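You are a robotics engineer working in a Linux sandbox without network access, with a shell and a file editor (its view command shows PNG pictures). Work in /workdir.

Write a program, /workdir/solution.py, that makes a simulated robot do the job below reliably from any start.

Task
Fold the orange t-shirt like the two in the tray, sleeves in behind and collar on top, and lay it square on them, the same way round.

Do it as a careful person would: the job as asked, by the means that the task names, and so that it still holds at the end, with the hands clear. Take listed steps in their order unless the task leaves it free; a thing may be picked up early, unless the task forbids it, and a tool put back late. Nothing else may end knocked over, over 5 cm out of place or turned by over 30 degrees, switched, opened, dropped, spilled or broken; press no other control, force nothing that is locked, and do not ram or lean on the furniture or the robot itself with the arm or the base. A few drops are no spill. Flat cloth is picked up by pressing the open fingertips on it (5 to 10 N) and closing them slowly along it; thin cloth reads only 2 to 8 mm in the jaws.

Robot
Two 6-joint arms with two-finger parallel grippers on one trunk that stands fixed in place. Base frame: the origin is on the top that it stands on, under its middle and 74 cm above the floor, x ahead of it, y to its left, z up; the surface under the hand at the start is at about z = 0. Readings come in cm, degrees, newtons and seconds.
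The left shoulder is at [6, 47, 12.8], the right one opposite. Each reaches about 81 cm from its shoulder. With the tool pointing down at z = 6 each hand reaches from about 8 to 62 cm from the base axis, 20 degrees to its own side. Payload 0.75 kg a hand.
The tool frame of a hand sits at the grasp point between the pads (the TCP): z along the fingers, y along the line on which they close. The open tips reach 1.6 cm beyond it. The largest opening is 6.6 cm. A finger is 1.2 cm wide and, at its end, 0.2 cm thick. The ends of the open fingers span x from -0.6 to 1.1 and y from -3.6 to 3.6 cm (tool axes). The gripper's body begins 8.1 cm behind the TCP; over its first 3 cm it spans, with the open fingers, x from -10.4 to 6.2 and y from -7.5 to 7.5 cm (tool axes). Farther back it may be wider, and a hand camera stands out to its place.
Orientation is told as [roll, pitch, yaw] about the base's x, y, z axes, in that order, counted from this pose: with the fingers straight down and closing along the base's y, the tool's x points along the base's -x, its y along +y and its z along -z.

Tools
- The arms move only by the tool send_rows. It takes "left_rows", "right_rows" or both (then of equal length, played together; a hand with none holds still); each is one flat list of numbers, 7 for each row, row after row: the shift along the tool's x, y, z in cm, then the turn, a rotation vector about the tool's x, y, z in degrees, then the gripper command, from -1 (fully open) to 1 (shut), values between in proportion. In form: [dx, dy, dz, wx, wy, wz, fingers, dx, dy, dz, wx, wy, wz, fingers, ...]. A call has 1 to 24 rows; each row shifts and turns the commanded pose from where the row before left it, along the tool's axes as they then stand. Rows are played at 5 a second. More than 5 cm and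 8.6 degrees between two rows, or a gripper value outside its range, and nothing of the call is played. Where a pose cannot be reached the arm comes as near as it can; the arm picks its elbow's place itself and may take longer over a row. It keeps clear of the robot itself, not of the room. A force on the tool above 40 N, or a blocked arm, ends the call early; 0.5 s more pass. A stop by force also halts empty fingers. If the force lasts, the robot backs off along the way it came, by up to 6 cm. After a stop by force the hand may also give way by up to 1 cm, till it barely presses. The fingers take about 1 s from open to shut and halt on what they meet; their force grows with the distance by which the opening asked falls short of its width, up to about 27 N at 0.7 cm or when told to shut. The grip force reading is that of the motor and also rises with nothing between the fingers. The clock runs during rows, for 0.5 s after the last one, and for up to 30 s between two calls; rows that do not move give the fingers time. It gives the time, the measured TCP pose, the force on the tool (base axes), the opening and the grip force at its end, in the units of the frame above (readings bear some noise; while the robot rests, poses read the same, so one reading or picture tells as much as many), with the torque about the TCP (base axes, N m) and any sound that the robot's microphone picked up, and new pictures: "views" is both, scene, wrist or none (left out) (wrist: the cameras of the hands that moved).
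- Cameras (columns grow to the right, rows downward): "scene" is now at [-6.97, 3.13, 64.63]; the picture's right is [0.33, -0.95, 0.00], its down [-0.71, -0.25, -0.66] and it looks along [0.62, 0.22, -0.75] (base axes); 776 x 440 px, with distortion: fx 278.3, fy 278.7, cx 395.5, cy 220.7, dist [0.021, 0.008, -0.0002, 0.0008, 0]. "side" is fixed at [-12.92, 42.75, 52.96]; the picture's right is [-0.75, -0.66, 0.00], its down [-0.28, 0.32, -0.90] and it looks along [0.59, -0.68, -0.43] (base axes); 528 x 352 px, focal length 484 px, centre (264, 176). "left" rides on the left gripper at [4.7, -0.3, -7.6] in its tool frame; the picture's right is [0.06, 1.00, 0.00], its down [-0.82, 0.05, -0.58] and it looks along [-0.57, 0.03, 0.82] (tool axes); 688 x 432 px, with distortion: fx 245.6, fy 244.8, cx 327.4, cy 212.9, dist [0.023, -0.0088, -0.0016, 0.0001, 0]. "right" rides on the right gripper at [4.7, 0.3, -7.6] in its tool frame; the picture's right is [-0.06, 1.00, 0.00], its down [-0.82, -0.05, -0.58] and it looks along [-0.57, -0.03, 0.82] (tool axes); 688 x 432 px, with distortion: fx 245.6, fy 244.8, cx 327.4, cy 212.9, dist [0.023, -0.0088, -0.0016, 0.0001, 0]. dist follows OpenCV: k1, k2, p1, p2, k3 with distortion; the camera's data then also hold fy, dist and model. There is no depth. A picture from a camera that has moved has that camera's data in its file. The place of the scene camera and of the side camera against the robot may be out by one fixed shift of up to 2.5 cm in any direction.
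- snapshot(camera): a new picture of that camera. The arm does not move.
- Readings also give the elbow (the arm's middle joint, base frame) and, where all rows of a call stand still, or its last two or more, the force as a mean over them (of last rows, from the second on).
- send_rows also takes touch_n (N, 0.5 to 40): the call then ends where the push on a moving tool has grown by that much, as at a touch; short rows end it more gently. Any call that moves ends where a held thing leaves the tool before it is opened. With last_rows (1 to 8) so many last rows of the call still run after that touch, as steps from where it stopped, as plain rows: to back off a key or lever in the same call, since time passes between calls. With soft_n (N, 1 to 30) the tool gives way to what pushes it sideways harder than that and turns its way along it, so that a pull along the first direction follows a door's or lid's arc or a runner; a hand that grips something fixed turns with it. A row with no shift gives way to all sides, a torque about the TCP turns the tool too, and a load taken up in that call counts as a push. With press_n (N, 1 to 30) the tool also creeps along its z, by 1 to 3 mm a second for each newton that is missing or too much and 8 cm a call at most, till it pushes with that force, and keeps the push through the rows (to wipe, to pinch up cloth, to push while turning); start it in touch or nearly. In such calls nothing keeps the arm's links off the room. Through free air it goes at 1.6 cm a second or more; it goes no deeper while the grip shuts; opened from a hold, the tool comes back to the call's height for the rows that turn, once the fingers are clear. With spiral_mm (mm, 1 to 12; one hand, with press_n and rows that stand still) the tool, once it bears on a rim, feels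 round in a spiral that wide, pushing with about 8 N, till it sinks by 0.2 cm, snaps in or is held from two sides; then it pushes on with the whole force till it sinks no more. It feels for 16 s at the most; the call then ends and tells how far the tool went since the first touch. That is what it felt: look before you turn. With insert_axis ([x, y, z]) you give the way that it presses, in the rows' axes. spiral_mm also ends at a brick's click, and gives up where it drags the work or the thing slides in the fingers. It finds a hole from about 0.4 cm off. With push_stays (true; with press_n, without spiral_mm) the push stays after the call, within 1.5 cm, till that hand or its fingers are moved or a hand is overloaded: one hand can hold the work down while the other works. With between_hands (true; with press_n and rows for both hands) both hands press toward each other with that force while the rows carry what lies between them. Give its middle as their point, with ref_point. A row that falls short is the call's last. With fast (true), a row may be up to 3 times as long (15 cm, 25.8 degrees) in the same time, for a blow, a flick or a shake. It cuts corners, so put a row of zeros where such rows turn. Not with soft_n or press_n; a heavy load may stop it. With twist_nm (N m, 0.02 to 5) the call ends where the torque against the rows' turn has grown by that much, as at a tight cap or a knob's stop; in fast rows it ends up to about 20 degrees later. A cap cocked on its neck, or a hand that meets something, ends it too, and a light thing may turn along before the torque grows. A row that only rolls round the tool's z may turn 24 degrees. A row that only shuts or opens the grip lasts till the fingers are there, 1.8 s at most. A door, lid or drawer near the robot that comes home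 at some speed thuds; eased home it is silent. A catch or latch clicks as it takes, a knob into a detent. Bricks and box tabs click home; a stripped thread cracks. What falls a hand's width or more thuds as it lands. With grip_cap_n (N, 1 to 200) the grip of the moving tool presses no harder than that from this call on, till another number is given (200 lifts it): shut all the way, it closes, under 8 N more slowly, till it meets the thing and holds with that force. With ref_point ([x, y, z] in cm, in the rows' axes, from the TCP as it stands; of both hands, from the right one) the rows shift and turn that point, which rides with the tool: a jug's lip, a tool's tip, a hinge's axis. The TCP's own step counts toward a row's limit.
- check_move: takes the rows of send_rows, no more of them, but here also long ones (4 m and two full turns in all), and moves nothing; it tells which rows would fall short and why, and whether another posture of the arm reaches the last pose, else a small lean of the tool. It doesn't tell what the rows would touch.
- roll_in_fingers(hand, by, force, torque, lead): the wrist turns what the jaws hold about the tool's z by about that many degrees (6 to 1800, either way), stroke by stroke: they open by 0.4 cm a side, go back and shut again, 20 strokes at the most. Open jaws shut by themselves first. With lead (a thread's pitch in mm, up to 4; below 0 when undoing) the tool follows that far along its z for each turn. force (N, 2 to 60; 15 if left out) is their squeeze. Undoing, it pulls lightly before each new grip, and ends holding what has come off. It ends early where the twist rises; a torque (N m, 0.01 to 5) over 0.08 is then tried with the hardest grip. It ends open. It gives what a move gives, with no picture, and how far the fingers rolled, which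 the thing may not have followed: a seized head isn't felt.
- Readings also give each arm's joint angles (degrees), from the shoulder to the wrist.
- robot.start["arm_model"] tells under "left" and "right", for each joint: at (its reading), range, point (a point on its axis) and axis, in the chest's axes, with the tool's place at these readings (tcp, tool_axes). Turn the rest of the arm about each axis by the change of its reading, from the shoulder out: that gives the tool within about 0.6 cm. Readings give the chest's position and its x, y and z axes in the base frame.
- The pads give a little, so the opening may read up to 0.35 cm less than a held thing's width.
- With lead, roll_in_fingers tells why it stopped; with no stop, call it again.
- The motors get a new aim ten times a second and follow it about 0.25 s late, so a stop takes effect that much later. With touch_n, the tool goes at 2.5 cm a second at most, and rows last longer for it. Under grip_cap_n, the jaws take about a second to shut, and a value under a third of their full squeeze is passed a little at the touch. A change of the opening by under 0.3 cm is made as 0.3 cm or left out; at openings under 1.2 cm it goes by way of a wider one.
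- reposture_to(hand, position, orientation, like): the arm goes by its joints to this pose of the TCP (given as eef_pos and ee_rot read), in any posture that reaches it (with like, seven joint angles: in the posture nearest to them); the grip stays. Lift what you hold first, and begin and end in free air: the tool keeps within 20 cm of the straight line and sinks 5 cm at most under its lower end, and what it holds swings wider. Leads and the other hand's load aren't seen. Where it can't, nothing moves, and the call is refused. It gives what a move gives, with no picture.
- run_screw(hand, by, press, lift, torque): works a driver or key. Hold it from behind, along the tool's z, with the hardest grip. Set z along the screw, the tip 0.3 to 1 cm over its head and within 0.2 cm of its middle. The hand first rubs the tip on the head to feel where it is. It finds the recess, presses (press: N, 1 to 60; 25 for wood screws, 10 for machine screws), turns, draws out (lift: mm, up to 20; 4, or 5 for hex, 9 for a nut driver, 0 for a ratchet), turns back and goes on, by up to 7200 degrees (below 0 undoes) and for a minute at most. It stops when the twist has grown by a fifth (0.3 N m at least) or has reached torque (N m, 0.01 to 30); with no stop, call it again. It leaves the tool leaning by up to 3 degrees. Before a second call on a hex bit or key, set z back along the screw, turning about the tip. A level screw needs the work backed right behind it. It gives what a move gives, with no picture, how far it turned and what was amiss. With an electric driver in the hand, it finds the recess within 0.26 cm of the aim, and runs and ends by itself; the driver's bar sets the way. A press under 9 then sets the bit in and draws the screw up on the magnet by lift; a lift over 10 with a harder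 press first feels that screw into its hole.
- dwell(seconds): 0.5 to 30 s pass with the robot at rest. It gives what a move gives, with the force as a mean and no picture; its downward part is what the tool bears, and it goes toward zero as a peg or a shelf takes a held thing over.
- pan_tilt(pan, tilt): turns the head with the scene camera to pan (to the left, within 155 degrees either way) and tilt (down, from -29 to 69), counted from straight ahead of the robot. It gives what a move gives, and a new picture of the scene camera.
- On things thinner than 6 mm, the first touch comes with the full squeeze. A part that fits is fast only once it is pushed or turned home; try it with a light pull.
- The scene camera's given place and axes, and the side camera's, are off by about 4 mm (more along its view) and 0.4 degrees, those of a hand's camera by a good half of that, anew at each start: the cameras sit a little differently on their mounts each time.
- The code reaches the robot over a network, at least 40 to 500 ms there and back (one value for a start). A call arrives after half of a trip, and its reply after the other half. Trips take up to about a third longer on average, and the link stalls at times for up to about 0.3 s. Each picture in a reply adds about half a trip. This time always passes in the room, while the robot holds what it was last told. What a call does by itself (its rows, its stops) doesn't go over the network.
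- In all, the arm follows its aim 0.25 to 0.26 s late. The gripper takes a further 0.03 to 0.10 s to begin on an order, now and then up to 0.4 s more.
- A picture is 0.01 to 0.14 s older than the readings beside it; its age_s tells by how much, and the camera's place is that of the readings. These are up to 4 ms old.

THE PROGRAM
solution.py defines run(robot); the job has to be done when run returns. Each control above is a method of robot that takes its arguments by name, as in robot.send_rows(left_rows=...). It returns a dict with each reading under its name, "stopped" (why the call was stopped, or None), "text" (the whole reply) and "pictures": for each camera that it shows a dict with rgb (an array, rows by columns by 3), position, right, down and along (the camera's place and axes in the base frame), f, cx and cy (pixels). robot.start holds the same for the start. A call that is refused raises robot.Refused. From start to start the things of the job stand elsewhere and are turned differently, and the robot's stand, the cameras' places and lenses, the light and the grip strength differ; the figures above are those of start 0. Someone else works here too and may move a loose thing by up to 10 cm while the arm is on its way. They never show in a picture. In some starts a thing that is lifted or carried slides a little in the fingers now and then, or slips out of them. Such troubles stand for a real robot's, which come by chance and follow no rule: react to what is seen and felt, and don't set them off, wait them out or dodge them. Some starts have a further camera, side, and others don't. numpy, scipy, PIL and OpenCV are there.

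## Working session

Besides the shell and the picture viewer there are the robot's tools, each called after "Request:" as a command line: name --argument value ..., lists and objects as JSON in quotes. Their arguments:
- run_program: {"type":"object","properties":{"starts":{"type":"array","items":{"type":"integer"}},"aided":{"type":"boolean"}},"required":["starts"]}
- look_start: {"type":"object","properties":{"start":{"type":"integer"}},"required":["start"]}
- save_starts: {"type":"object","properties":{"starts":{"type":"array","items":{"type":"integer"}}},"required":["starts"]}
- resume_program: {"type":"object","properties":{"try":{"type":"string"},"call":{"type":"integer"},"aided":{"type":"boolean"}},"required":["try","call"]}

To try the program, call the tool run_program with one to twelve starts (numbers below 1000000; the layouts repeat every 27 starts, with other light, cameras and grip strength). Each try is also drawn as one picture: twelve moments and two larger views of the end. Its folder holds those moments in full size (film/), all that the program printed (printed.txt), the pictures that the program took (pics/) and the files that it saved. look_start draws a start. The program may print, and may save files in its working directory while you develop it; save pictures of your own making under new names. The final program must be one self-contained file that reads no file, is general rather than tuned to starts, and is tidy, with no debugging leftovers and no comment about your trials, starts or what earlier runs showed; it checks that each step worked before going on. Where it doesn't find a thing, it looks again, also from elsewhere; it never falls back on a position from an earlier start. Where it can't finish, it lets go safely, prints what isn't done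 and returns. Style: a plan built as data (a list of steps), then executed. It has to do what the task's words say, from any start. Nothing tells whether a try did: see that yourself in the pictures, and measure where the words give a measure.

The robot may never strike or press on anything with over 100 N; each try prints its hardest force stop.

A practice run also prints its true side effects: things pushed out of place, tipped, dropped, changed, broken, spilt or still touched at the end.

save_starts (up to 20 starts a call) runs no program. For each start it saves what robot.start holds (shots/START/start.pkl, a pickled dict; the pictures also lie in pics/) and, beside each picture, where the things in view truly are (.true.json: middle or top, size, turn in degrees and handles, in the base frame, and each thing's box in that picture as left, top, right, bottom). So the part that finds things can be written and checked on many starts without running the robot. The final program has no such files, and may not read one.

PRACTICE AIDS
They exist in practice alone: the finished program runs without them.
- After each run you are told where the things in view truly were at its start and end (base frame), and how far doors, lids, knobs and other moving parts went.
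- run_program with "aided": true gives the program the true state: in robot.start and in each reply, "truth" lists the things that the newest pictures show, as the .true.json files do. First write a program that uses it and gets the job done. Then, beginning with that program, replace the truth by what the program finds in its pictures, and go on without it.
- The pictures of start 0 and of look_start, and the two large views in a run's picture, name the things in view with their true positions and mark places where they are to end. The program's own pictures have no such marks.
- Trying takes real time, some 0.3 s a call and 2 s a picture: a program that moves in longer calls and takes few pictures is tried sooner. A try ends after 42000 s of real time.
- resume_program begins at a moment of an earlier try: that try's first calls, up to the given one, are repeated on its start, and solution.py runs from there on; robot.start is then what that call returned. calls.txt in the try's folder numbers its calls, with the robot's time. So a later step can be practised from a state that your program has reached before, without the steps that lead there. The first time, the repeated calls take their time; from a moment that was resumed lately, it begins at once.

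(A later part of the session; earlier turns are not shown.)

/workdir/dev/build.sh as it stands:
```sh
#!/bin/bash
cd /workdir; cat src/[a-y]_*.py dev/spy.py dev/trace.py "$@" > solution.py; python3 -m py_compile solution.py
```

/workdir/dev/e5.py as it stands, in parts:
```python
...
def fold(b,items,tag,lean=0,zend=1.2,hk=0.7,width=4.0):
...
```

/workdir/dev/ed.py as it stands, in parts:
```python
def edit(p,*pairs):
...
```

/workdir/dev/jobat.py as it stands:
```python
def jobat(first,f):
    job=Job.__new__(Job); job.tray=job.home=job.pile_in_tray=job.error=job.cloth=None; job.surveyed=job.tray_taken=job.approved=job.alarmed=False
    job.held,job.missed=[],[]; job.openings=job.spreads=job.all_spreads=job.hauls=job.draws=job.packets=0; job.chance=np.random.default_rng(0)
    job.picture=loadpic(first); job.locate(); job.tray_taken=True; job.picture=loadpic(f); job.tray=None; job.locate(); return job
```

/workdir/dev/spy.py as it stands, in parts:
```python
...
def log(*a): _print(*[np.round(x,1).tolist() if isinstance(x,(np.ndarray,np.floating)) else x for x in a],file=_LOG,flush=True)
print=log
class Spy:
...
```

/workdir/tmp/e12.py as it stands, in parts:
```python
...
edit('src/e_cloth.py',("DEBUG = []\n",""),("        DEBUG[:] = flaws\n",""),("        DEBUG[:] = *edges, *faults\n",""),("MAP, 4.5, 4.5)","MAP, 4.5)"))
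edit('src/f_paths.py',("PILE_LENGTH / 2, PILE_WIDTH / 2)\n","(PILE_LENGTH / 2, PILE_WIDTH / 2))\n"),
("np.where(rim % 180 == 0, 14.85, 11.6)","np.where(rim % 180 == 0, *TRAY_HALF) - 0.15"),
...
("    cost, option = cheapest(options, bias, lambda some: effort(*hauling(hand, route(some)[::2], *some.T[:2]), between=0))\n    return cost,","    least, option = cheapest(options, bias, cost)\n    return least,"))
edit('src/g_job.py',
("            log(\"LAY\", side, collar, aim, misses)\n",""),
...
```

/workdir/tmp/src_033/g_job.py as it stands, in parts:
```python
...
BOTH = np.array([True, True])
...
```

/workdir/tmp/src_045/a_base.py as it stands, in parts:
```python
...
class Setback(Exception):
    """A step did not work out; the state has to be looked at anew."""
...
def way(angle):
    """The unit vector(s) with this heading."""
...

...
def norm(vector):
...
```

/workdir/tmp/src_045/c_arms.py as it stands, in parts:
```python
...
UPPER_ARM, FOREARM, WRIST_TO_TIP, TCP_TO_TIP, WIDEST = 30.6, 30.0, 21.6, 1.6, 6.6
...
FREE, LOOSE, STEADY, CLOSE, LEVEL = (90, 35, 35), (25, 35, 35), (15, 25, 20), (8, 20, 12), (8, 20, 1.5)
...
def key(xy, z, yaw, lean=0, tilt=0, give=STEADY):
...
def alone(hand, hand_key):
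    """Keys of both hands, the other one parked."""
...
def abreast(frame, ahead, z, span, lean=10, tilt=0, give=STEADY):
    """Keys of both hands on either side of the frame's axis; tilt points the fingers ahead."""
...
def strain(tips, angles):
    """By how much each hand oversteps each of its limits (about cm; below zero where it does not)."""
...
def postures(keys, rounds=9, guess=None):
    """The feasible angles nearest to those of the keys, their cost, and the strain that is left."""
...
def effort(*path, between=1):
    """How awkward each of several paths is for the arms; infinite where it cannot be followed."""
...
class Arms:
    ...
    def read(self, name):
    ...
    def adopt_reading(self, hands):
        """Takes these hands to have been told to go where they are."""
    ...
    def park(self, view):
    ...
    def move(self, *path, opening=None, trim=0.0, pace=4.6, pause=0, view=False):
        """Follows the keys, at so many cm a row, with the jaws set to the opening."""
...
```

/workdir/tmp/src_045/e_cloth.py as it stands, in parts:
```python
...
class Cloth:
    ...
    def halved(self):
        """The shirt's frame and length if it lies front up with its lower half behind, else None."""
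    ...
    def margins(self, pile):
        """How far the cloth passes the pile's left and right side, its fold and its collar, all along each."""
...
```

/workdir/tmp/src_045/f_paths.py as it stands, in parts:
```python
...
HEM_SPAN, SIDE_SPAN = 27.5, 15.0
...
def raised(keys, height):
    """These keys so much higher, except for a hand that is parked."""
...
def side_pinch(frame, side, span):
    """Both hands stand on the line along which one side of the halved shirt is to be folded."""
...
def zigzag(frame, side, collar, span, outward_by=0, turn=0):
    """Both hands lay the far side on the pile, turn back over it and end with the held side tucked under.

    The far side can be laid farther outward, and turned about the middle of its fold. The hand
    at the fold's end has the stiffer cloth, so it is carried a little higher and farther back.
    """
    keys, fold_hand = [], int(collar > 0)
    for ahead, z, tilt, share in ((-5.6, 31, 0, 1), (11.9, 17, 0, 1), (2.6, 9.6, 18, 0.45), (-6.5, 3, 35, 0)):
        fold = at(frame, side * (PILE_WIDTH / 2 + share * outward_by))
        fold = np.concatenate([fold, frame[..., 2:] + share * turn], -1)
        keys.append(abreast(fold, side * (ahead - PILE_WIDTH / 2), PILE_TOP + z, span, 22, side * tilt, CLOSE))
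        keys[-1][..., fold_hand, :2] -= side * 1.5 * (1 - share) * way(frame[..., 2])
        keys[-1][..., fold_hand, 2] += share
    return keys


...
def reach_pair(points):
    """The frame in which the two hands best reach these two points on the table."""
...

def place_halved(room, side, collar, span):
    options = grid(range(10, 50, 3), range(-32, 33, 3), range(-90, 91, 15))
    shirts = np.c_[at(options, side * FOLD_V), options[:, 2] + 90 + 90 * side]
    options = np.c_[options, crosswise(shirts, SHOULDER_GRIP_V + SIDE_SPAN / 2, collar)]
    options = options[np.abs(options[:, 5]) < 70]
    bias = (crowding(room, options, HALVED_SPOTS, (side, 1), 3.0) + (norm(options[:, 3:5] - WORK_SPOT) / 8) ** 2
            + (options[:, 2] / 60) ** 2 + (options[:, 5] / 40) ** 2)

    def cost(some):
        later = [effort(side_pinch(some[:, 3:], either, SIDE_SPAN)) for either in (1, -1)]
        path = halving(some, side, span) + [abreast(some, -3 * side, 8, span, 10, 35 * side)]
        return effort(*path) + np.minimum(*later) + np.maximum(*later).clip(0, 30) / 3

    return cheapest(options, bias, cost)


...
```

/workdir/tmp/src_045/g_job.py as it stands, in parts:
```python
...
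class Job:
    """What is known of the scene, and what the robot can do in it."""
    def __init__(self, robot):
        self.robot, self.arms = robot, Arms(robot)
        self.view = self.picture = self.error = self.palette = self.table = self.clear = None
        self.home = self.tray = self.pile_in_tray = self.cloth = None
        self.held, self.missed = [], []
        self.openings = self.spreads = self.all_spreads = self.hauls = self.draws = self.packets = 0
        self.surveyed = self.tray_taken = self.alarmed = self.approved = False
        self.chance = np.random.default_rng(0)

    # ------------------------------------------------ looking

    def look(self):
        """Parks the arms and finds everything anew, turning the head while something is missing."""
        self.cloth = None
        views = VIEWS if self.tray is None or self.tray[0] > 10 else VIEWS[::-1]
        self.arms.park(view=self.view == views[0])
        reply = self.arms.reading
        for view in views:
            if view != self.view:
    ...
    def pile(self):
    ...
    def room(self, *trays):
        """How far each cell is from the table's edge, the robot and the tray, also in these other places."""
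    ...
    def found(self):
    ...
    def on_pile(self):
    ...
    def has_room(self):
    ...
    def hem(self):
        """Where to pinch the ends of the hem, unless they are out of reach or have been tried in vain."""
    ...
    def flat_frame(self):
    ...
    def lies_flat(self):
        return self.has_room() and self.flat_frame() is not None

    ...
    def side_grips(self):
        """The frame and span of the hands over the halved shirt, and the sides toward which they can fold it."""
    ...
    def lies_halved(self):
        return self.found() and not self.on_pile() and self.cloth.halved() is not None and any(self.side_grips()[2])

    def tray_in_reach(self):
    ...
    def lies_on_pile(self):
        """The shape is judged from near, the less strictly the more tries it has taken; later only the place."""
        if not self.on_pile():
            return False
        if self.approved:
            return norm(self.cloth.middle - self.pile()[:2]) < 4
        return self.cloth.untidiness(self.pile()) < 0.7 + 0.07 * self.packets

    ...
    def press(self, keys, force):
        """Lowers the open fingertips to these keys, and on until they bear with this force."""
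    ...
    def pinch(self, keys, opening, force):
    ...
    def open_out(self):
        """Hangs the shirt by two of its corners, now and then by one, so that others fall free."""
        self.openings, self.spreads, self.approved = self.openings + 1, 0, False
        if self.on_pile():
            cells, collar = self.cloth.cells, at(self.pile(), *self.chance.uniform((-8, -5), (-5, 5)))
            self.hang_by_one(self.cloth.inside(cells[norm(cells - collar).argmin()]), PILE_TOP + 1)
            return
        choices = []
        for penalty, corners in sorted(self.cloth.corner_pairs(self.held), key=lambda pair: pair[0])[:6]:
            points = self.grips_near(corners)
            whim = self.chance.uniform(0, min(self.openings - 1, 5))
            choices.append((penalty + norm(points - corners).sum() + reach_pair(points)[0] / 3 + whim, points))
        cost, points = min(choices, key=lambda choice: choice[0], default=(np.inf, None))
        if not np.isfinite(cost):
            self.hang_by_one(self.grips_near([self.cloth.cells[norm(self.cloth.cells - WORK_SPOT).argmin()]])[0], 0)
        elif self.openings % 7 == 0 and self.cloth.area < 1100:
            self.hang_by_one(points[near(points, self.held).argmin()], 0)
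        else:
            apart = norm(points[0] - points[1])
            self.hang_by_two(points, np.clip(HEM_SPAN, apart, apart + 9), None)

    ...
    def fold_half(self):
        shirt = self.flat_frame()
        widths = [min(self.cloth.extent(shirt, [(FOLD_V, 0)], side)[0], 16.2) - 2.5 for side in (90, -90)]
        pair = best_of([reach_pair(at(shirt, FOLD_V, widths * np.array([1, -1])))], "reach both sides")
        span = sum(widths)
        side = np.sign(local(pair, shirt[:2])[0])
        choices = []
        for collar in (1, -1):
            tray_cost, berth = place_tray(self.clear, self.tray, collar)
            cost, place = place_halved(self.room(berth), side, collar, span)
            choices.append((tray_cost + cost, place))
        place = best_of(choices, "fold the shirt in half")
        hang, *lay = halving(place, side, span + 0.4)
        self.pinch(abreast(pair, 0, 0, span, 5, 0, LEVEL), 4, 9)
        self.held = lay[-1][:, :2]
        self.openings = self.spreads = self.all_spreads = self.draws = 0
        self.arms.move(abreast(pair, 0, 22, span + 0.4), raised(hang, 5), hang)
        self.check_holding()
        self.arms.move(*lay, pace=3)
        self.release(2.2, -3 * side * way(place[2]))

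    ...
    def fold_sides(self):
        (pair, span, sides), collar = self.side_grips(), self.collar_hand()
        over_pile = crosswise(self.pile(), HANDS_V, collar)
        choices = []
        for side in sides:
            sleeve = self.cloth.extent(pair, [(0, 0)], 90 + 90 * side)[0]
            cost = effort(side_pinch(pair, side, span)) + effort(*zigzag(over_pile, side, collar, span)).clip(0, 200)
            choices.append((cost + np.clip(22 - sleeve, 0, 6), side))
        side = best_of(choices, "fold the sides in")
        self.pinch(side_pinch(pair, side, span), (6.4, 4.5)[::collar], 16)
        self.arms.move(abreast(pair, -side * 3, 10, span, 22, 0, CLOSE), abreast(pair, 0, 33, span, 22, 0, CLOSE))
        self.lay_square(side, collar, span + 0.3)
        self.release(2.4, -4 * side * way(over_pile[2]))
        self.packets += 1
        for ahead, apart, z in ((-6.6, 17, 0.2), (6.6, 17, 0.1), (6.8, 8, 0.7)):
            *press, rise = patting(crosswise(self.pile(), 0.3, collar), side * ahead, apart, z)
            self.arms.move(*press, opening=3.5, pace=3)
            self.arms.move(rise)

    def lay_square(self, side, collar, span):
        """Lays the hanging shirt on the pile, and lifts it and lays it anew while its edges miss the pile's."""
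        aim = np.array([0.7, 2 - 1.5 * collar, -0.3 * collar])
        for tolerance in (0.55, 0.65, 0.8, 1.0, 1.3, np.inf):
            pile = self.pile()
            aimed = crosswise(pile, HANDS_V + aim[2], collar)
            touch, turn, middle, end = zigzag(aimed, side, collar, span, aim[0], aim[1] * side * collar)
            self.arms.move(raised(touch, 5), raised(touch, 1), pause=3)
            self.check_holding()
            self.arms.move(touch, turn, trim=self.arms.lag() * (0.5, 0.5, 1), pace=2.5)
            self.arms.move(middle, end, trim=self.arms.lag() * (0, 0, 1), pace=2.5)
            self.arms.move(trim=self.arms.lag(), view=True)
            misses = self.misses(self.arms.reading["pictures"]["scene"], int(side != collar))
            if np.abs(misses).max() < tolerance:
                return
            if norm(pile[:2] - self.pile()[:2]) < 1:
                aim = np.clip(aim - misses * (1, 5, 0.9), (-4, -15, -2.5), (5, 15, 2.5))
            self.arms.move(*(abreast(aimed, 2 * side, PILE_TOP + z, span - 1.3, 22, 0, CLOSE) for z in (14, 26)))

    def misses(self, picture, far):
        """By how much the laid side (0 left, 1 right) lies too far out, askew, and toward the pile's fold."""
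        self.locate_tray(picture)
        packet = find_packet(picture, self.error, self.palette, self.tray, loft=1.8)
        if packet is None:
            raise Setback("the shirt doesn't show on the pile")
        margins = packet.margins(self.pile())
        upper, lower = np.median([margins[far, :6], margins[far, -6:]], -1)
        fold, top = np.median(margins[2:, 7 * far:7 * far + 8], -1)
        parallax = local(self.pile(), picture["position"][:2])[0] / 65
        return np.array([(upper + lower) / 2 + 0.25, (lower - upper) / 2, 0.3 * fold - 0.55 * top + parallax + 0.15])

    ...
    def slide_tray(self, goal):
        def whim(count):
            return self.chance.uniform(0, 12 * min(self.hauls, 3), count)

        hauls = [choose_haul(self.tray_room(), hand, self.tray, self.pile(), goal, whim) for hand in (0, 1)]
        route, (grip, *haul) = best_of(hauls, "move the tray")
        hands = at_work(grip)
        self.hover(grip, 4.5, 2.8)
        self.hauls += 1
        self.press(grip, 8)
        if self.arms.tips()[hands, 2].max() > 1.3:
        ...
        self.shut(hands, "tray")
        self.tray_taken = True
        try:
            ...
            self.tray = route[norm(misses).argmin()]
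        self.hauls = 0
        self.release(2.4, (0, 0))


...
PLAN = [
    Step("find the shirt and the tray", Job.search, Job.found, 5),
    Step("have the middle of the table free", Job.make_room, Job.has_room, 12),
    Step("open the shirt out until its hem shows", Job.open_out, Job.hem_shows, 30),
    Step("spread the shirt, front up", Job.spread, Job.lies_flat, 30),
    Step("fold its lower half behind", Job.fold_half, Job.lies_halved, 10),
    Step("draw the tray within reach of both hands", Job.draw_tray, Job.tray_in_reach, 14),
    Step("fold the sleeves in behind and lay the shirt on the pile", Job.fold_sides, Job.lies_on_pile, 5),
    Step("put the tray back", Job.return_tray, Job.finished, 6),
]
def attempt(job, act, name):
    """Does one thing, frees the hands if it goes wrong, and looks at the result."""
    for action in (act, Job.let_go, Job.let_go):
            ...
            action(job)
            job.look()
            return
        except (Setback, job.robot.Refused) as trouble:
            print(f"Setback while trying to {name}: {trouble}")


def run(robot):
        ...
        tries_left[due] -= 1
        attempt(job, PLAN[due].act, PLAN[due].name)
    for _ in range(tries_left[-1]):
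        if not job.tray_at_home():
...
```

```bash
cd /workdir; python3 - <<'E'
import sys; sys.path.insert(0,'dev')
from ed import edit
edit('src/f_paths.py',('(-6.5, 3, 35, 0)','(-6.3, 3, 35, 0)'),
('''def place_halved(room, side, collar, span):''','''def screening(pile, side):
    """A penalty for folding toward this side if the hand at the collar then hides the pile from the camera."""
    return 9 * (side > 0 and pile[:2] @ way(pile[2]) > 0)


def place_halved(room, pile, side, collar, span):'''),
('''        later = [effort(side_pinch(some[:, 3:], either, SIDE_SPAN)) for either in (1, -1)]''',
'''        later = [effort(side_pinch(some[:, 3:], either, SIDE_SPAN)) + screening(pile, either) for either in (1, -1)]'''))
edit('src/g_job.py',('place_halved(self.room(berth), side, collar, span)','place_halved(self.room(berth), berth, side, collar, span)'),
('choices.append((cost + np.clip(22 - sleeve, 0, 6), side))','choices.append((cost + np.clip(22 - sleeve, 0, 6) + screening(self.pile(), side), side))'),
('''            raise Setback("the shirt doesn't show on the pile")
''','''            return np.zeros(3)
'''),
('''        """By how much the laid side (0 left, 1 right) lies too far out, askew, and toward the pile's fold."""
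''','''        """By how much the laid side (0 left, 1 right) lies too far out, askew, and toward the pile's fold.

        The hands may hide one end, which then reads too short, or all of it, which leaves nothing to correct.
        """
'''),
('''        fold, top = np.median(margins[2:, 7 * far:7 * far + 8], -1)
''','''        ends = np.median(margins[2:, 7 * far:7 * far + 8], -1)
        ends[ends.argmin()] = max(ends.min(), -1.2 - ends.max())
'''),
('return np.array([(upper + lower) / 2 + 0.25, (lower - upper) / 2, 0.3 * fold - 0.55 * top + parallax + 0.15])','return np.array([(upper + lower) / 2 + 0.4, (lower - upper) / 2, ends @ (0.3, -0.55) + parallax + 0.15])'),
('aim = np.array([0.7, 2','aim = np.array([0.65, 2'),
('< 0.7 + 0.07 * self.packets','< min(0.72 + 0.06 * self.packets, 1)'),
('Job.has_room, 12','Job.has_room, 16'),('Job.hem_shows, 30','Job.hem_shows, 50'),('Job.lies_flat, 30','Job.lies_flat, 50'),('Job.lies_halved, 10','Job.lies_halved, 14'),('Job.tray_in_reach, 14','Job.tray_in_reach, 18'),('Job.lies_on_pile, 5','Job.lies_on_pile, 8'))
E
cat > tmp/inc.py <<'E'
exec(open('/workdir/dev/vt.py').read()); exec(open('/workdir/dev/jobat.py').read())
np.set_printoptions(precision=1,suppress=True,linewidth=200)
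d='/workdir/runs/045_start422/pics/'
for k in (309,319,337,343):
    job=jobat(d+'002_scene.png',d+f'{k}_scene.png'); pts=job.hem(); print(k,pts)
    if pts is None: continue
    c,pair=reach_pair(pts); keys=abreast(pair,0,0,norm(pts[0]-pts[1]),10,0,LEVEL); a,cost,left=postures(keys[None]); print(c,pair,norm(pts[0]-pts[1]),a[0].tolist(),strain(keys[:,:3],a[0]))
d='/workdir/runs/045_start418/pics/'
for k in (372,378):
    job=jobat(d+'002_scene.png',d+f'{k}_scene.png'); pair,span,sides=job.side_grips(); print(k,pair,span,sides)
    for side in sides: keys=side_pinch(pair,side,span); a,cost,left=postures(keys[None]); print(side,keys[:,:2].tolist(),a[0].round().tolist(),strain(keys[:,:3],a[0]))
E
python3 tmp/inc.py; cat dev/spy.py; cat dev/trace.py; sed -n 315,335p runs/045_start422/calls.txt | tr '\n' ';'
```

```text
309 [[  7.5 -22.2]
 [ 34.8 -16.8]]
21.3931245935538 [ 21.1 -19.5 -78.6] 27.799505391283493 [[-210.2910398495583, -43.46360308337522, 1.5882592336953236], [11.410983126765387, 10.0, 0.0]] [[  0.2 -41.7  -1.9 -23.6 -10.7 -15.7 -15.   -8.9 -45.3   0.2  -6.7]
 [-32.4  -7.6 -23.4 -25.4  -9.  -17.2 -22.5  -7.7  -7.2  -6.4  -6.7]]
319 [[  7.  -22.2]
 [ 34.8 -17.5]]
23.29121039431432 [ 20.9 -19.9 -80.3] 28.153596573084585 [[-214.12819196740202, -43.61630673246223, 1.6702532006246606], [9.713251024940291, 10.0, 0.0]] [[  0.3 -41.7  -1.9 -24.5  -9.9 -15.6 -13.5  -9.3 -45.3   0.2  -7.6]
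 [-32.3  -7.8 -23.3 -25.2  -9.2 -17.3 -21.6  -7.5  -7.2  -6.4  -7.6]]
337 [[  6.8 -15. ]
 [ 31.  -14. ]]
10.602336203004988 [ 18.9 -14.5 -87.6] 24.2706097986845 [[-195.5079235352506, -40.140862117510665, 0.8093270675572753], [1.9429951852535352, 17.193426544374287, 0.036689734833112636]] [[  0.3 -41.7  -2.1 -18.7 -15.6 -17.7 -19.8  -5.5 -45.1  -0.7  -0.1]
 [-24.8 -15.8 -18.9 -22.8 -11.6 -18.3 -16.3  -0.2 -14.7  -5.8  -0.1]]
343 [[  6.8 -15.2]
 [ 31.2 -15. ]]
12.86433581412532 [ 19.  -15.1 -89.4] 24.501275477003233 [[-199.2794140195977, -40.25135456736647, 0.8643709528937205], [0.418541397156376, 13.4910886553118, 0.014197201993019437]] [[  0.6 -41.9  -1.8 -19.5 -14.9 -17.6 -18.4  -5.8 -45.2  -0.7   0.1]
 [-25.  -15.5 -19.2 -23.1 -11.2 -18.5 -17.6  -0.7 -14.5  -6.1   0.1]]
372 [36.6 -9.3 60.2] 14.45615955202705 [1, -1]
1 [[25.757252336648342, -13.818671608379734], [38.30527085862675, -20.996956930498772]] [[-30.0, 25.0, -0.0], [150.0, 22.0, 0.0]] [[  0.  -41.1  -3.5 -18.3 -16.1 -20.9 -35.9  -6.3 -45.3  -5.   -1.5]
 [-12.4 -28.6 -12.3 -16.2 -18.1 -21.7 -10.7 -30.6 -26.3  -5.3  -1.5]]
-1 [[34.993184363470256, 2.3262210699853165], [47.54120288544866, -4.852064252133723]] [[-30.0, 42.0, 0.0], [152.0, -10.0, -1.0]] [[-16.9 -24.4 -12.8 -31.1  -3.2  -7.4 -22.9 -13.8 -28.5  -2.5  -0. ]
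 [  0.4 -41.2  -3.6 -13.3 -21.  -23.3 -20.2 -27.4 -41.4  -6.9  -0. ]]
378 [36.6 -9.3 60.3] 14.463192351745874 [1, -1]
1 [[25.756897246201863, -13.828692981528281], [38.32004175032728, -20.994677433930047]] [[-30.0, 25.0, -0.0], [150.0, 22.0, 0.0]] [[  0.  -41.1  -3.5 -18.3 -16.1 -20.9 -35.8  -6.3 -45.3  -5.   -1.6]
 [-12.3 -28.6 -12.2 -16.2 -18.1 -21.7 -10.7 -30.6 -26.3  -5.3  -1.6]]
-1 [[34.97251905175598, 2.327801524923155], [47.5356635558814, -4.838182927478611]] [[-30.0, 42.0, 0.0], [152.0, -11.0, -1.0]] [[-16.9 -24.5 -12.8 -31.1  -3.3  -7.4 -22.8 -13.8 -28.5  -2.5  -0. ]
 [  0.4 -41.2  -3.6 -13.3 -21.  -23.3 -20.2 -27.4 -41.4  -6.9  -0. ]]
# ---- development only: records every call
import os, time, pickle, json
INRUN=os.path.basename(os.path.dirname(os.getcwd()))=='runs'
START=int(os.getcwd().split('start')[-1]) if INRUN else 0
_LOG=open('log.txt','w') if INRUN else None
_print=print; DEBUG=[]
def log(*a): _print(*[np.round(x,1).tolist() if isinstance(x,(np.ndarray,np.floating)) else x for x in a],file=_LOG,flush=True)
print=log
class Spy:
    def __init__(s,r): s.r=r; s.start=r.start; s.Refused=r.Refused; s.k=0; s.rec=[]; s.truth={}; s.cpu=time.process_time(); s.see(r.start)
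    def see(s,r):
        for t in r.get('truth') or []: s.truth[t['name']]=t
    def __getattr__(s,n):
        def call(**k):
            import inspect
            tag='.'.join([f.function for f in inspect.stack(0)[1:5] if f.function not in('move','run','<lambda>','execute','_run','<module>','_run_code','_run_module_code')][:2][::-1])
            cpu=time.process_time()-s.cpu
            r=getattr(s.r,n)(**k); s.k+=1; s.see(r)
            line=f"{s.k} {tag} t={r.get('time_s')}"+(f" cpu={cpu:.1f}" if cpu>0.5 else '')
            for h in HANDS:
                if h+'_eef_pos' in r and n=='send_rows':
                    R=Rotation.from_euler('xyz',r[h+'_ee_rot'],degrees=True).as_matrix(); t=np.array(r[h+'_eef_pos'])-1.6*R[:,2]
                    if norm(t-PARKED[HANDS.index(h),:3])>3: line+=f" |{h[0]} {t[0]:.1f},{t[1]:.1f},{t[2]:.1f} F{r[h+'_wrist_force'][2]:.0f} w{r[h+'_gripper_width']}"
            if r.get('stopped') or 'short by' in r['text']: line+=' !! '+str(r.get('stopped'))+' '+' '.join(l for l in r['text'].split('\n') if 'short by' in l)
            log(line)
            for c,p in (r.get('pictures') or {}).items():
                f=f"v{s.k:03d}_{tag}_{c}"; cv2.imwrite(f+'.png',p['rgb'][:,:,::-1]); json.dump({k:(v.tolist() if hasattr(v,'tolist') else v) for k,v in p.items() if k!='rgb'},open(f+'.json','w'))
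            s.rec.append((s.k,tag,{k:v for k,v in r.items() if k!='pictures'}))
            if INRUN and r.get('pictures'): pickle.dump(s.rec,open('rec.pkl','wb'))
            s.cpu=time.process_time()
            return r
        return call
# ---- development only: logs what the job believes after each attempt
_attempt,_run=attempt,run
LIMIT=250; NOREDO=True; NORETURN=False
class TimeUp(Exception): pass
def attempt(job,act,name):
    r=job.robot
    if job.arms.reading['time_s']-r.start['time_s']>LIMIT: raise TimeUp
    if NOREDO and job.on_pile() and (NORETURN or act is not Job.return_tray): raise TimeUp
    log('>>>',act.__name__); k0=r.k
    _attempt(job,act,name)
    c=job.cloth
    st=dict(k0=k0,k=r.k,act=act.__name__,t=job.arms.reading['time_s'],truth=dict(r.truth),**{k:getattr(job,k,None) for k in ('error','tray','home','pile_in_tray','held','spreads','openings','tray_taken')})
    if job.table is not None and not os.path.exists('env.pkl') and INRUN: pickle.dump(dict(table=job.table,palette=vars(job.palette)),open('env.pkl','wb'))
    if c is not None:
        st.update(edge=c.edge,frame=c.frame,hem=job.hem(),flat=job.flat_frame(),halved=c.halved(),on_pile=job.on_pile(),area=c.area,laid=job.lies_on_pile())
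        log('   area',round(c.area),'frame',c.frame,'hem',st['hem'],'flat',st['flat'],'halved',st['halved'] and round(st['halved'][1],1),'tray',job.tray,'laid',st['laid'],'flaws',np.array(DEBUG,float) if c.frame is not None else '')
    STATES.append(st)
    if INRUN: pickle.dump(STATES,open('states.pkl','wb'))
STATES=[]
def run(robot):
    try: _run(Spy(robot))
    except TimeUp: log('TIME UP')
    except Exception:
        import traceback; log(traceback.format_exc())
315 870.7 s send_rows;316 876.2 s send_rows;317 877.5 s send_rows;318 879.1 s send_rows;319 882.0 s send_rows;320 888.8 s send_rows;321 890.8 s send_rows;322 892.2 s send_rows;323 893.7 s send_rows;324 895.2 s send_rows;325 898.8 s send_rows;326 904.0 s send_rows;327 905.9 s send_rows;328 907.2 s send_rows;329 908.4 s send_rows;330 909.9 s send_rows;331 911.5 s send_rows;332 916.9 s send_rows;333 921.9 s send_rows;334 923.8 s send_rows;335 924.9 s send_rows;
```

```bash
cd /workdir; cat > dev/x46.py <<'E'
def run(robot):
    r=Spy(robot); job=Job(r); job.arms.park(False)
    def show(): log('    ',job.arms.read('wrist_force'),job.arms.read('joint angles'),job.arms.trim)
    _play=job.arms.play
    def play(rows,view):
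        try: _play(rows,view)
        finally: show()
    job.arms.play=play
    tests=[(abreast(np.array([18.9,-14.5,-87.6]),0,0,24.27,10,0,LEVEL),4,9),(abreast(np.array([19.,-15.1,-89.4]),0,0,24.5,10,0,LEVEL),4,9),(abreast(np.array([21.1,-19.5,-78.6]),0,0,27.8,10,0,LEVEL),4,9),
           (side_pinch(np.array([36.6,-9.3,60.2]),1,14.46),(4.5,6.4),16),(side_pinch(np.array([36.6,-9.3,60.2]),-1,14.46),(4.5,6.4),16)]
    for keys,opening,force in tests:
        log('>>>')
        for act in (lambda:job.pinch(keys,opening,force),job.let_go,lambda:job.arms.park(False)):
            try: act()
            except Setback as e: log('SETBACK',e); log(job.arms.reading['text'][:700]) if 'hold' not in str(e) else 0
E
dev/build.sh dev/x46.py
```

```text
(no output)
```

Request:
run_program --starts '[5]' --aided true

```text
start 5: the program ran to its end; ended at 83 s after 38 calls; force stops 1, the hardest at 51 N; side effects: none; picture: runs/046_start5/film.png
truly, at the start (base frame, cm): orange t-shirt middle [38.2, 10.7, 3.4], its own corners (two of the hem, then the upper outer ends) [[40.7, 15.0, 0.1], [39.6, 8.5, 0.1], [39.7, 1.3, 0.1], [35.5, 18.1, 0.1]], the middle of its top edge [38.9, 7.4, 6.2], 18% lying open; folded green t-shirt middle [39.9, 44.2, 3.5], turned 90.0 degrees; folded blue t-shirt middle [38.9, 44.3, 1.4], turned 87.0 degrees; ironing tray middle [40.6, 43.8, 0.7], turned 89.0 degrees
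truly, at the end (base frame, cm): orange t-shirt middle [38.2, 10.7, 3.4], its own corners (two of the hem, then the upper outer ends) [[40.7, 15.0, 0.1], [39.6, 8.5, 0.1], [39.7, 1.3, 0.1], [35.5, 18.1, 0.1]], the middle of its top edge [38.9, 7.4, 6.2], 18% lying open; folded green t-shirt middle [39.9, 44.2, 3.5], turned 90.0 degrees; folded blue t-shirt middle [38.9, 44.3, 1.4], turned 87.0 degrees; ironing tray middle [40.6, 43.8, 0.7], turned 89.0 degrees
```

```bash
cd /workdir; cut -c1-330 runs/046_start5/log.txt
```

```text
1 park.play t=2.0
>>>
2 play.play t=7.6 |l 31.0,-14.0,3.8 F2 w4.0 |r 6.9,-14.7,3.7 F4 w4.0
     [[-0.4, -1.5, 2.0], [-1.4, 1.0, 3.6]] [[79.2, 55.5, 0.0, 45.2, -43.2, 62.9, -102.4], [101.5, 4.9, 0.0, 122.5, -23.7, 57.5, 113.0]] [[0.0, 0.0, 0.0], [0.0, 0.0, 0.0]]
3 play.play t=8.9 |l 31.1,-13.9,-0.2 F7 w4.03 |r 6.9,-14.9,0.6 F18 w4.06
     [[-4.0, 17.7, 7.3], [-1.6, -1.7, 18.4]] [[79.1, 59.1, 0.0, 45.5, -44.2, 60.9, -99.0], [101.8, 8.9, 0.0, 124.9, -26.1, 52.0, 116.9]] [[-0.0, 0.1, -1.2], [-0.1, -0.3, -0.4]]
4 play.play t=9.7 |l 31.1,-14.0,-0.2 F10 w4.06 |r 6.9,-14.9,0.6 F18 w4.06
     [[-6.0, 19.5, 10.4], [-1.3, -1.0, 18.1]] [[79.2, 59.4, 0.0, 45.1, -44.5, 60.9, -98.8], [101.8, 8.9, 0.0, 124.9, -26.1, 51.9, 117.0]] [[-0.0, 0.1, -1.6], [-0.1, -0.3, -0.4]]
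5 play.play t=11.2 |l 31.3,-13.9,-0.3 F11 w0.0 |r 6.9,-15.1,0.5 F17 w0.0
     [[-3.7, 11.5, 11.1], [-0.2, -6.4, 17.1]] [[79.1, 59.5, 0.0, 45.1, -45.1, 61.1, -98.5], [102.0, 8.8, 0.0, 125.1, -26.2, 52.2, 117.1]] [[-0.0, 0.1, -1.6], [-0.1, -0.3, -0.4]]
SETBACK a hand has no hold on the shirt
6 play.play t=13.2 |l 31.4,-14.0,-0.2 F-1 w2.59 |r 6.9,-15.1,0.6 F1 w2.59
     [[1.8, -9.6, -0.8], [-0.3, 1.4, 1.1]] [[79.1, 59.5, 0.0, 45.1, -45.3, 61.1, -98.4], [102.0, 8.8, 0.0, 125.1, -26.2, 52.2, 117.1]] [[-0.0, 0.1, -1.6], [-0.1, -0.3, -0.4]]
7 play.play t=14.6 |l 31.2,-13.7,4.9 F-3 w2.59 |r 7.0,-15.6,7.7 F-5 w2.59
     [[2.8, -16.8, -3.1], [0.7, 1.3, -4.9]] [[80.3, 54.8, 0.0, 46.5, -48.3, 64.3, -100.4], [103.7, 1.2, 0.0, 119.2, -24.8, 67.8, 112.7]] [[-0.0, 0.1, -1.6], [-0.1, -0.3, -0.4]]
8 play.play t=19.3
     [[3.0, -1.8, 1.1], [-3.6, -1.1, -6.3]] [[20.9, -22.3, 0.0, 89.7, 0.3, 113.2, -19.4], [21.3, -24.0, 0.0, 90.7, 0.6, 112.4, -18.4]] [[0.0, 0.0, 0.0], [0.0, 0.0, 0.0]]
>>>
9 play.play t=24.8 |l 31.2,-15.0,3.6 F1 w4.0 |r 7.1,-15.0,3.5 F3 w4.0
     [[-2.0, 6.8, 0.9], [-0.6, 1.8, 2.7]] [[78.7, 56.1, 0.0, 44.3, -42.0, 60.3, -106.9], [99.0, 4.1, 0.0, 123.0, -19.7, 56.1, 110.3]] [[0.0, 0.0, 0.0], [0.0, 0.0, 0.0]]
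10 play.play t=26.2 |l 31.3,-15.1,-0.2 F5 w4.0 |r 6.8,-15.1,0.5 F10 w4.03
     [[-4.1, 13.8, 5.2], [0.3, -0.8, 10.0]] [[78.6, 59.7, 0.0, 44.4, -43.4, 57.9, -103.3], [99.8, 8.2, 0.0, 125.0, -21.9, 51.1, 114.0]] [[0.1, 0.0, -1.0], [-0.3, -0.2, -0.2]]
11 play.play t=27.0 |l 31.4,-15.1,-0.2 F8 w4.03 |r 6.8,-15.1,0.5 F10 w4.03
     [[-5.4, 9.4, 8.3], [-0.1, -1.2, 9.6]] [[78.7, 59.9, 0.0, 44.3, -44.0, 58.0, -102.6], [99.9, 8.2, 0.0, 125.0, -22.0, 51.1, 114.0]] [[0.1, 0.0, -1.6], [-0.3, -0.2, -0.2]]
12 play.play t=27.9 |l 31.4,-15.2,-0.2 F10 w4.06 |r 6.8,-15.1,0.5 F10 w4.03
     [[-6.2, 14.9, 10.2], [-0.4, -0.6, 10.3]] [[78.8, 60.0, 0.0, 44.3, -44.3, 58.0, -102.5], [99.9, 8.2, 0.0, 125.0, -22.0, 51.1, 114.0]] [[0.1, 0.0, -1.9], [-0.3, -0.2, -0.2]]
13 play.play t=29.3 |l 31.6,-15.1,-0.3 F10 w0.0 |r 6.8,-15.3,0.5 F12 w0.0
     [[-3.7, 6.2, 10.2], [0.4, -3.8, 11.6]] [[78.5, 60.0, 0.0, 44.3, -44.6, 57.7, -102.4], [100.0, 8.1, 0.0, 125.1, -22.0, 51.3, 114.1]] [[0.1, 0.0, -1.9], [-0.3, -0.2, -0.2]]
SETBACK a hand has no hold on the shirt
14 play.play t=31.4 |l 31.5,-15.2,-0.2 F1 w2.59 |r 6.8,-15.3,0.5 F-0 w2.59
     [[-0.5, 0.1, 0.6], [-0.6, 2.1, -0.2]] [[78.7, 60.0, 0.0, 44.3, -44.6, 57.6, -102.4], [100.0, 8.1, 0.0, 125.1, -22.0, 51.3, 114.1]] [[0.1, 0.0, -1.9], [-0.3, -0.2, -0.2]]
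15 play.play t=32.7 |l 31.5,-14.6,4.7 F-3 w2.59 |r 6.4,-15.6,8.0 F-4 w2.59
     [[3.2, -16.9, -3.0], [0.6, 0.5, -4.2]] [[80.4, 55.4, 0.0, 47.0, -51.6, 61.2, -99.4], [104.2, 1.4, 0.0, 118.2, -23.6, 69.0, 114.1]] [[0.1, 0.0, -1.9], [-0.3, -0.2, -0.2]]
16 play.play t=37.5
     [[4.3, -1.9, 2.0], [-3.9, -1.4, -5.5]] [[21.3, -22.1, 0.0, 89.4, 0.5, 113.1, -19.1], [21.4, -23.8, 0.0, 90.6, 0.5, 112.4, -18.4]] [[0.0, 0.0, 0.0], [0.0, 0.0, 0.0]]
>>>
17 play.play t=41.0 |l 31.0,6.9,21.7 F-5 w4.0 |r 15.2,-29.4,21.5 F4 w4.0
18 play.play t=44.4 |l 34.9,-16.4,3.1 F1 w4.0 |r 7.5,-22.0,3.3 F4 w4.0
     [[-4.7, 14.7, 1.1], [-1.6, 1.2, 3.5]] [[73.2, 55.9, 0.0, 45.3, -35.0, 48.4, -123.0], [95.4, -10.1, 0.0, 138.9, -13.6, 50.0, 92.5]] [[0.0, 0.0, 0.0], [0.0, 0.0, 0.0]]
19 play.play t=45.8 |l 34.9,-16.7,-0.2 F4 w4.0 |r 7.5,-22.1,0.9 F3 w4.0
     [[-2.4, 8.0, 3.5], [-1.3, 1.9, 3.3]] [[73.5, 59.7, 0.0, 44.2, -37.4, 46.8, -119.0], [95.4, -6.3, 0.0, 141.0, -15.0, 44.3, 94.6]] [[-0.1, -0.3, -0.6], [-0.1, -0.2, 0.5]]
20 play.play t=46.6 |l 34.9,-16.9,-0.2 F9 w4.03 |r 7.5,-22.1,0.6 F5 w4.0
     [[-6.5, 18.2, 9.4], [-1.8, 0.3, 4.9]] [[73.5, 60.0, 0.0, 43.8, -37.8, 46.8, -118.7], [95.5, -5.8, 0.0, 141.3, -15.2, 43.6, 94.8]] [[-0.1, -0.3, -1.3], [-0.1, -0.2, 0.2]]
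21 play.play t=47.4 |l 34.9,-16.9,-0.2 F8 w4.03 |r 7.5,-22.1,0.3 F4 w4.0
     [[-5.8, 17.7, 8.2], [-0.8, 0.8, 4.4]] [[73.6, 60.0, 0.0, 43.8, -37.8, 46.8, -118.7], [95.5, -5.3, 0.0, 141.5, -15.4, 42.9, 95.1]] [[-0.1, -0.3, -1.3], [-0.1, -0.2, -0.0]]
22 play.play t=48.3 |l 34.9,-16.9,-0.2 F11 w4.03 |r 7.5,-22.1,0.3 F20 w4.06
     [[-6.3, 16.2, 10.6], [-2.1, -2.6, 19.9]] [[73.6, 60.1, 0.0, 43.8, -38.0, 46.6, -118.5], [95.5, -5.3, 0.0, 141.6, -15.4, 42.8, 95.2]] [[-0.1, -0.3, -1.7], [-0.1, -0.2, -0.3]]
23 play.play t=49.2 |l 35.1,-17.0,-0.2 F1 w0.0 |r 7.6,-22.4,0.3 F-0 w3.36 !! stopped in row 1 (right hand): the force on the tool passed its limit at 51 N (the readings are from after the stop); the commanded pose is now the measured one 
     [[2.7, -6.9, 1.0], [-0.1, -2.3, -0.5]] [[73.4, 60.4, 0.0, 43.3, -38.0, 46.8, -118.3], [95.6, -5.4, 0.0, 141.8, -15.7, 43.3, 95.3]] [[-0.1, -0.3, -1.7], [-0.1, -0.2, -0.3]]
SETBACK stopped in row 1 (right hand): the force on the tool passed its limit at 51 N (the readings are from after the stop); the commanded pose is now the measured one
time_s: 49.2
left_eef_pos: [34.18, -16.35, 0.99]
left_ee_rot: [2.2, 43.9, 149.9]
left_wrist_force: [2.7, -6.9, 1.0]
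left_mean force: [-6.4, 17.29, 9.48]
left_torque: [0.17, 0.07, 0.11]
left_gripper_width: 0.0
left_grasp_force: 23.0
left_joint angles: [73.4, 60.4, 0.0, 43.3, -38.0, 46.8, -118.3]
left_elbow: [14.3, 19.2, 22.51]
right_eef_pos: [7.33, -22.5, 1.9]
right_ee_rot: [0.2, -10.8, 11.6]
right_wrist_force: [-0.1, -2.3, -0.5]
right_mean force: [-2.88, -5.76, 24.11]
right_torque: [0.26, 0.04, 0.06]
right_gripper_width: 3.36
right_grasp_force: 0.2
right_joint angles: [95.6, -5.4, 0.0, 141.8, -15.7, 43.3, 95.3]
right_elbow: [5.71, -43.9, 43.21]
left joints allow a turn about the tool's z of:
24 play.play t=51.0 |l 34.7,-17.3,-0.2 F1 w2.56 |r 7.6,-22.5,0.3 F-1 w2.56
     [[2.1, -13.2, 1.1], [-0.5, -0.4, -0.8]] [[73.8, 60.4, 0.0, 43.6, -38.5, 46.1, -118.0], [95.5, -5.4, 0.0, 141.8, -15.6, 43.5, 95.2]] [[0.0, 0.0, 0.0], [0.0, 0.0, 0.0]]
25 play.play t=52.2 |l 35.0,-16.7,6.5 F-3 w2.59 |r 7.7,-22.6,8.6 F-4 w2.56
     [[2.0, -4.2, -3.2], [-0.6, 0.3, -4.3]] [[73.5, 53.5, 0.0, 44.8, -36.6, 49.2, -122.0], [95.4, -16.4, 0.0, 133.0, -11.9, 63.7, 88.9]] [[0.0, 0.0, 0.0], [0.0, 0.0, 0.0]]
26 play.play t=57.3
     [[4.4, -1.6, 4.8], [-4.2, -0.9, -5.9]] [[19.8, -21.9, 0.0, 88.9, 1.1, 113.0, -20.8], [21.1, -23.0, 0.0, 90.3, 0.5, 112.8, -18.8]] [[0.0, 0.0, 0.0], [0.0, 0.0, 0.0]]
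>>>
27 play.play t=61.4 |l 25.5,-13.8,3.9 F-1 w4.51 |r 38.3,-20.9,3.1 F3 w6.37
     [[-2.9, 15.4, -0.6], [1.7, 0.0, 2.8]] [[78.6, 51.7, 0.0, 45.1, -21.2, 66.3, 53.9], [29.2, 26.0, 0.0, 91.9, 19.6, 74.7, -128.1]] [[0.0, 0.0, 0.0], [0.0, 0.0, 0.0]]
28 play.play t=62.8 |l 25.7,-14.1,0.0 F14 w4.58 |r 38.3,-20.9,0.4 F18 w6.43
     [[-2.1, -3.6, 14.5], [0.2, -2.1, 18.4]] [[78.1, 55.1, 0.0, 45.7, -20.6, 62.6, 54.4], [29.2, 28.5, 0.0, 93.5, 20.2, 70.7, -129.6]] [[0.2, 0.0, -1.9], [-0.0, -0.0, -0.5]]
29 play.play t=63.6 |l 25.7,-14.1,0.0 F16 w4.58 |r 38.3,-20.9,0.4 F18 w6.43
     [[-3.8, -3.0, 15.5], [0.5, -2.4, 18.2]] [[78.1, 54.9, 0.0, 46.2, -20.7, 62.2, 54.6], [29.2, 28.5, 0.0, 93.5, 20.2, 70.7, -129.6]] [[0.2, 0.0, -2.2], [-0.0, -0.0, -0.5]]
30 play.play t=64.4 |l 25.8,-14.1,0.0 F17 w4.61 |r 38.3,-20.9,0.4 F18 w6.43
     [[-5.1, 10.0, 17.2], [0.6, -3.1, 17.9]] [[78.1, 54.8, 0.0, 46.2, -20.8, 62.2, 54.6], [29.2, 28.5, 0.0, 93.5, 20.2, 70.7, -129.6]] [[0.2, 0.0, -2.5], [-0.0, -0.0, -0.5]]
31 play.play t=66.0 |l 26.3,-13.9,-0.0 F11 w0.0 |r 37.9,-21.7,0.4 F21 w0.0
     [[-3.6, 13.8, 11.0], [-9.3, -11.3, 20.6]] [[77.7, 54.9, 0.0, 46.1, -21.0, 62.4, 54.5], [28.6, 28.4, 0.0, 94.1, 19.7, 71.9, -129.6]] [[0.2, 0.0, -2.5], [-0.0, -0.0, -0.5]]
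SETBACK a hand has no hold on the shirt
32 play.play t=68.1 |l 26.3,-13.9,0.0 F0 w2.59 |r 37.9,-21.7,0.4 F0 w2.59
     [[-1.3, 5.3, 0.1], [-1.1, 0.6, 0.2]] [[77.7, 55.0, 0.0, 46.0, -21.0, 62.4, 54.5], [28.6, 28.4, 0.0, 94.0, 19.8, 71.9, -129.6]] [[0.2, 0.0, -2.5], [-0.0, -0.0, -0.5]]
33 play.play t=69.4 |l 25.8,-13.6,4.7 F-2 w2.59 |r 38.1,-21.1,6.9 F-5 w2.59
     [[2.0, -11.1, -2.2], [-1.1, 0.2, -5.0]] [[79.4, 50.0, 0.0, 47.9, -25.0, 64.7, 55.4], [29.0, 24.1, 0.0, 87.6, 19.3, 82.8, -126.0]] [[0.2, 0.0, -2.5], [-0.0, -0.0, -0.5]]
34 play.play t=73.0
     [[0.5, -1.3, -5.2], [1.0, 1.0, -4.4]] [[19.1, -22.4, 0.0, 90.5, 1.5, 112.5, -20.5], [21.8, -21.6, 0.0, 90.0, 0.5, 113.0, -18.7]] [[0.0, 0.0, 0.0], [0.0, 0.0, 0.0]]
>>>
35 play.play t=77.4 |l 35.0,2.3,8.6 F3 w4.51 |r 47.4,-4.9,7.4 F0 w6.4 !! None right hand out of reach, approached as far as the arm can: row 18 (row 18: the arm is stretched; short by 0.3 cm and 8.0 degrees)
     [[0.8, -2.4, 3.2], [-4.8, -2.6, 0.0]] [[63.9, 19.6, 0.0, 94.7, -27.1, 40.2, 51.2], [38.2, 63.4, 0.0, 13.5, 20.8, 102.6, -89.8]] [[0.0, 0.0, 0.0], [0.0, 0.0, 0.0]]
SETBACK a hand fell short of its place
time_s: 77.4
left_eef_pos: [34.24, 2.74, 9.98]
left_ee_rot: [-1.1, -33.1, -29.3]
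left_wrist_force: [0.8, -2.4, 3.2]
left_torque: [0.13, 0.06, 0.07]
left_gripper_width: 4.51
left_grasp_force: 0.0
left_joint angles: [63.9, 19.6, 0.0, 94.7, -27.1, 40.2, 51.2]
left_elbow: [12.92, 32.91, 39.13]
right_eef_pos: [47.79, -5.37, 8.95]
right_ee_rot: [-1.2, -20.3, 132.8]
right_wrist_force: [-4.8, -2.6, 0.0]
right_torque: [0.21, -0.14, -0.07]
right_gripper_width: 6.4
right_grasp_force: 0.1
right_joint angles: [38.2, 63.4, 0.0, 13.5, 20.8, 102.6, -89.8]
right_elbow: [29.21, -28.8, 20.88]
right hand out of reach, approached as far as the arm can: row 18 (row 18: the arm is stretched; short by 0.3 cm and 8.
36 play.play t=78.3 |l 35.0,2.3,8.6 F2 w4.51 |r 47.4,-4.9,7.4 F1 w6.4
     [[1.6, -2.1, 2.1], [-2.7, -3.6, 1.1]] [[63.9, 19.6, 0.0, 94.8, -27.2, 40.2, 51.2], [38.2, 63.4, 0.0, 13.5, 20.8, 102.6, -89.8]] [[0.0, 0.0, 0.0], [0.0, 0.0, 0.0]]
37 play.play t=79.8 |l 34.8,2.4,15.2 F-4 w4.51 |r 47.2,-4.8,14.4 F4 w6.4
     [[0.5, 0.2, -3.9], [12.4, 9.7, 4.3]] [[64.1, 16.5, 0.0, 85.5, -21.6, 53.7, 42.8], [38.2, 40.4, 0.0, 45.4, 21.2, 81.6, -94.6]] [[0.0, 0.0, 0.0], [0.0, 0.0, 0.0]]
38 play.play t=82.9
     [[-0.4, -0.4, -4.0], [0.4, 1.5, -4.7]] [[21.8, -21.9, 0.0, 90.5, 0.4, 112.2, -18.3], [22.6, -22.5, 0.0, 90.9, 0.1, 112.4, -17.9]] [[0.0, 0.0, 0.0], [0.0, 0.0, 0.0]]
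```

```bash
cd /workdir; python3 - <<'E'
import sys; sys.path.insert(0,'dev')
from ed import edit
edit('src/g_job.py',
('self.all_spreads = self.hauls = self.draws = self.packets = 0','self.all_spreads = self.draws = self.packets = self.failures = 0'),
('''    # ------------------------------------------------ looking
''','''    def whim(self, count=None):
        """Random penalties, so that after a failure the same choice isn't made again."""
        return self.chance.uniform(0, 12 * min(self.failures, 3), count)

    def stuck(self):
        """Whether so many tries in a row have failed that the shirt had better be laid out anew."""
        return self.failures > 3

    # ------------------------------------------------ looking
'''),
('return self.has_room() and self.flat_frame() is not None','return self.has_room() and not self.stuck() and self.flat_frame() is not None'),
('''        return self.found() and not self.on_pile() and self.cloth.halved() is not None and any(self.side_grips()[2])
''','''        return (self.found() and not self.on_pile() and not self.stuck()
                and self.cloth.halved() is not None and any(self.side_grips()[2]))
'''),
('+ screening(self.pile(), side), side))','+ screening(self.pile(), side) + self.whim(), side))'),
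('''            whim = self.chance.uniform(0, min(self.openings - 1, 5))
''','''            whim = self.chance.uniform(0, min(self.openings - 1, 5)) + self.whim() / 3
'''),
('''        def whim(count):
            return self.chance.uniform(0, 12 * min(self.hauls, 3), count)

''',''),('self.pile(), goal, whim) for','self.pile(), goal, self.whim) for'),('        self.hauls += 1\n',''),('        self.hauls = 0\n',''),
('Job.lies_on_pile, 8','Job.lies_on_pile, 10'),('Job.finished, 6','Job.finished, 8'),
('''and looks at the result."""''','''looks at the result, and tells whether it ran through."""'''),
('''            job.look()
            return
''','''            job.look()
            return action is act
'''),
('''{name}: {trouble}")
''','''{name}: {trouble}")
    return False
'''),
('''        attempt(job, PLAN[due].act, PLAN[due].name)
''','''        if not attempt(job, PLAN[due].act, PLAN[due].name):
            job.failures += 1
        elif PLAN[due].act is not Job.search:
            job.failures = 0
'''))
E
cat > dev/x47.py <<'E'
def run(robot):
    r=Spy(robot); job=Job(r); job.arms.park(False); a=job.arms
    for xy,yaw in (((7.5,-22.1),11),((6.8,-15),2)):
      for mode in ('fast','slow','lift','fast','slow','lift'):
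        keys=alone(1,key(xy,0,yaw,10,0,LEVEL)); log('>>>',mode)
        try:
            a.move(raised(keys,8),raised(keys,3),opening=4); job.press(keys,15)
            if mode=='slow':
                rows=np.zeros((8,2,7)); rows[:,0,6]=1-2*4/WIDEST; rows[:,1,6]=np.linspace(1-2*4/WIDEST,1,9)[1:]; a.opening[1]=0; a.play(rows,False)
            elif mode=='lift': a.move(opening=(4,0),trim=a.trim+[[0,0,0],[0,0,.12]])
            else: a.move(opening=(4,0),trim=a.trim)
        except Setback as e: a.adopt_reading(BOTH)
        a.move(opening=4,trim=a.trim)
E
dev/build.sh dev/x47.py
```

```text
(no output)
```

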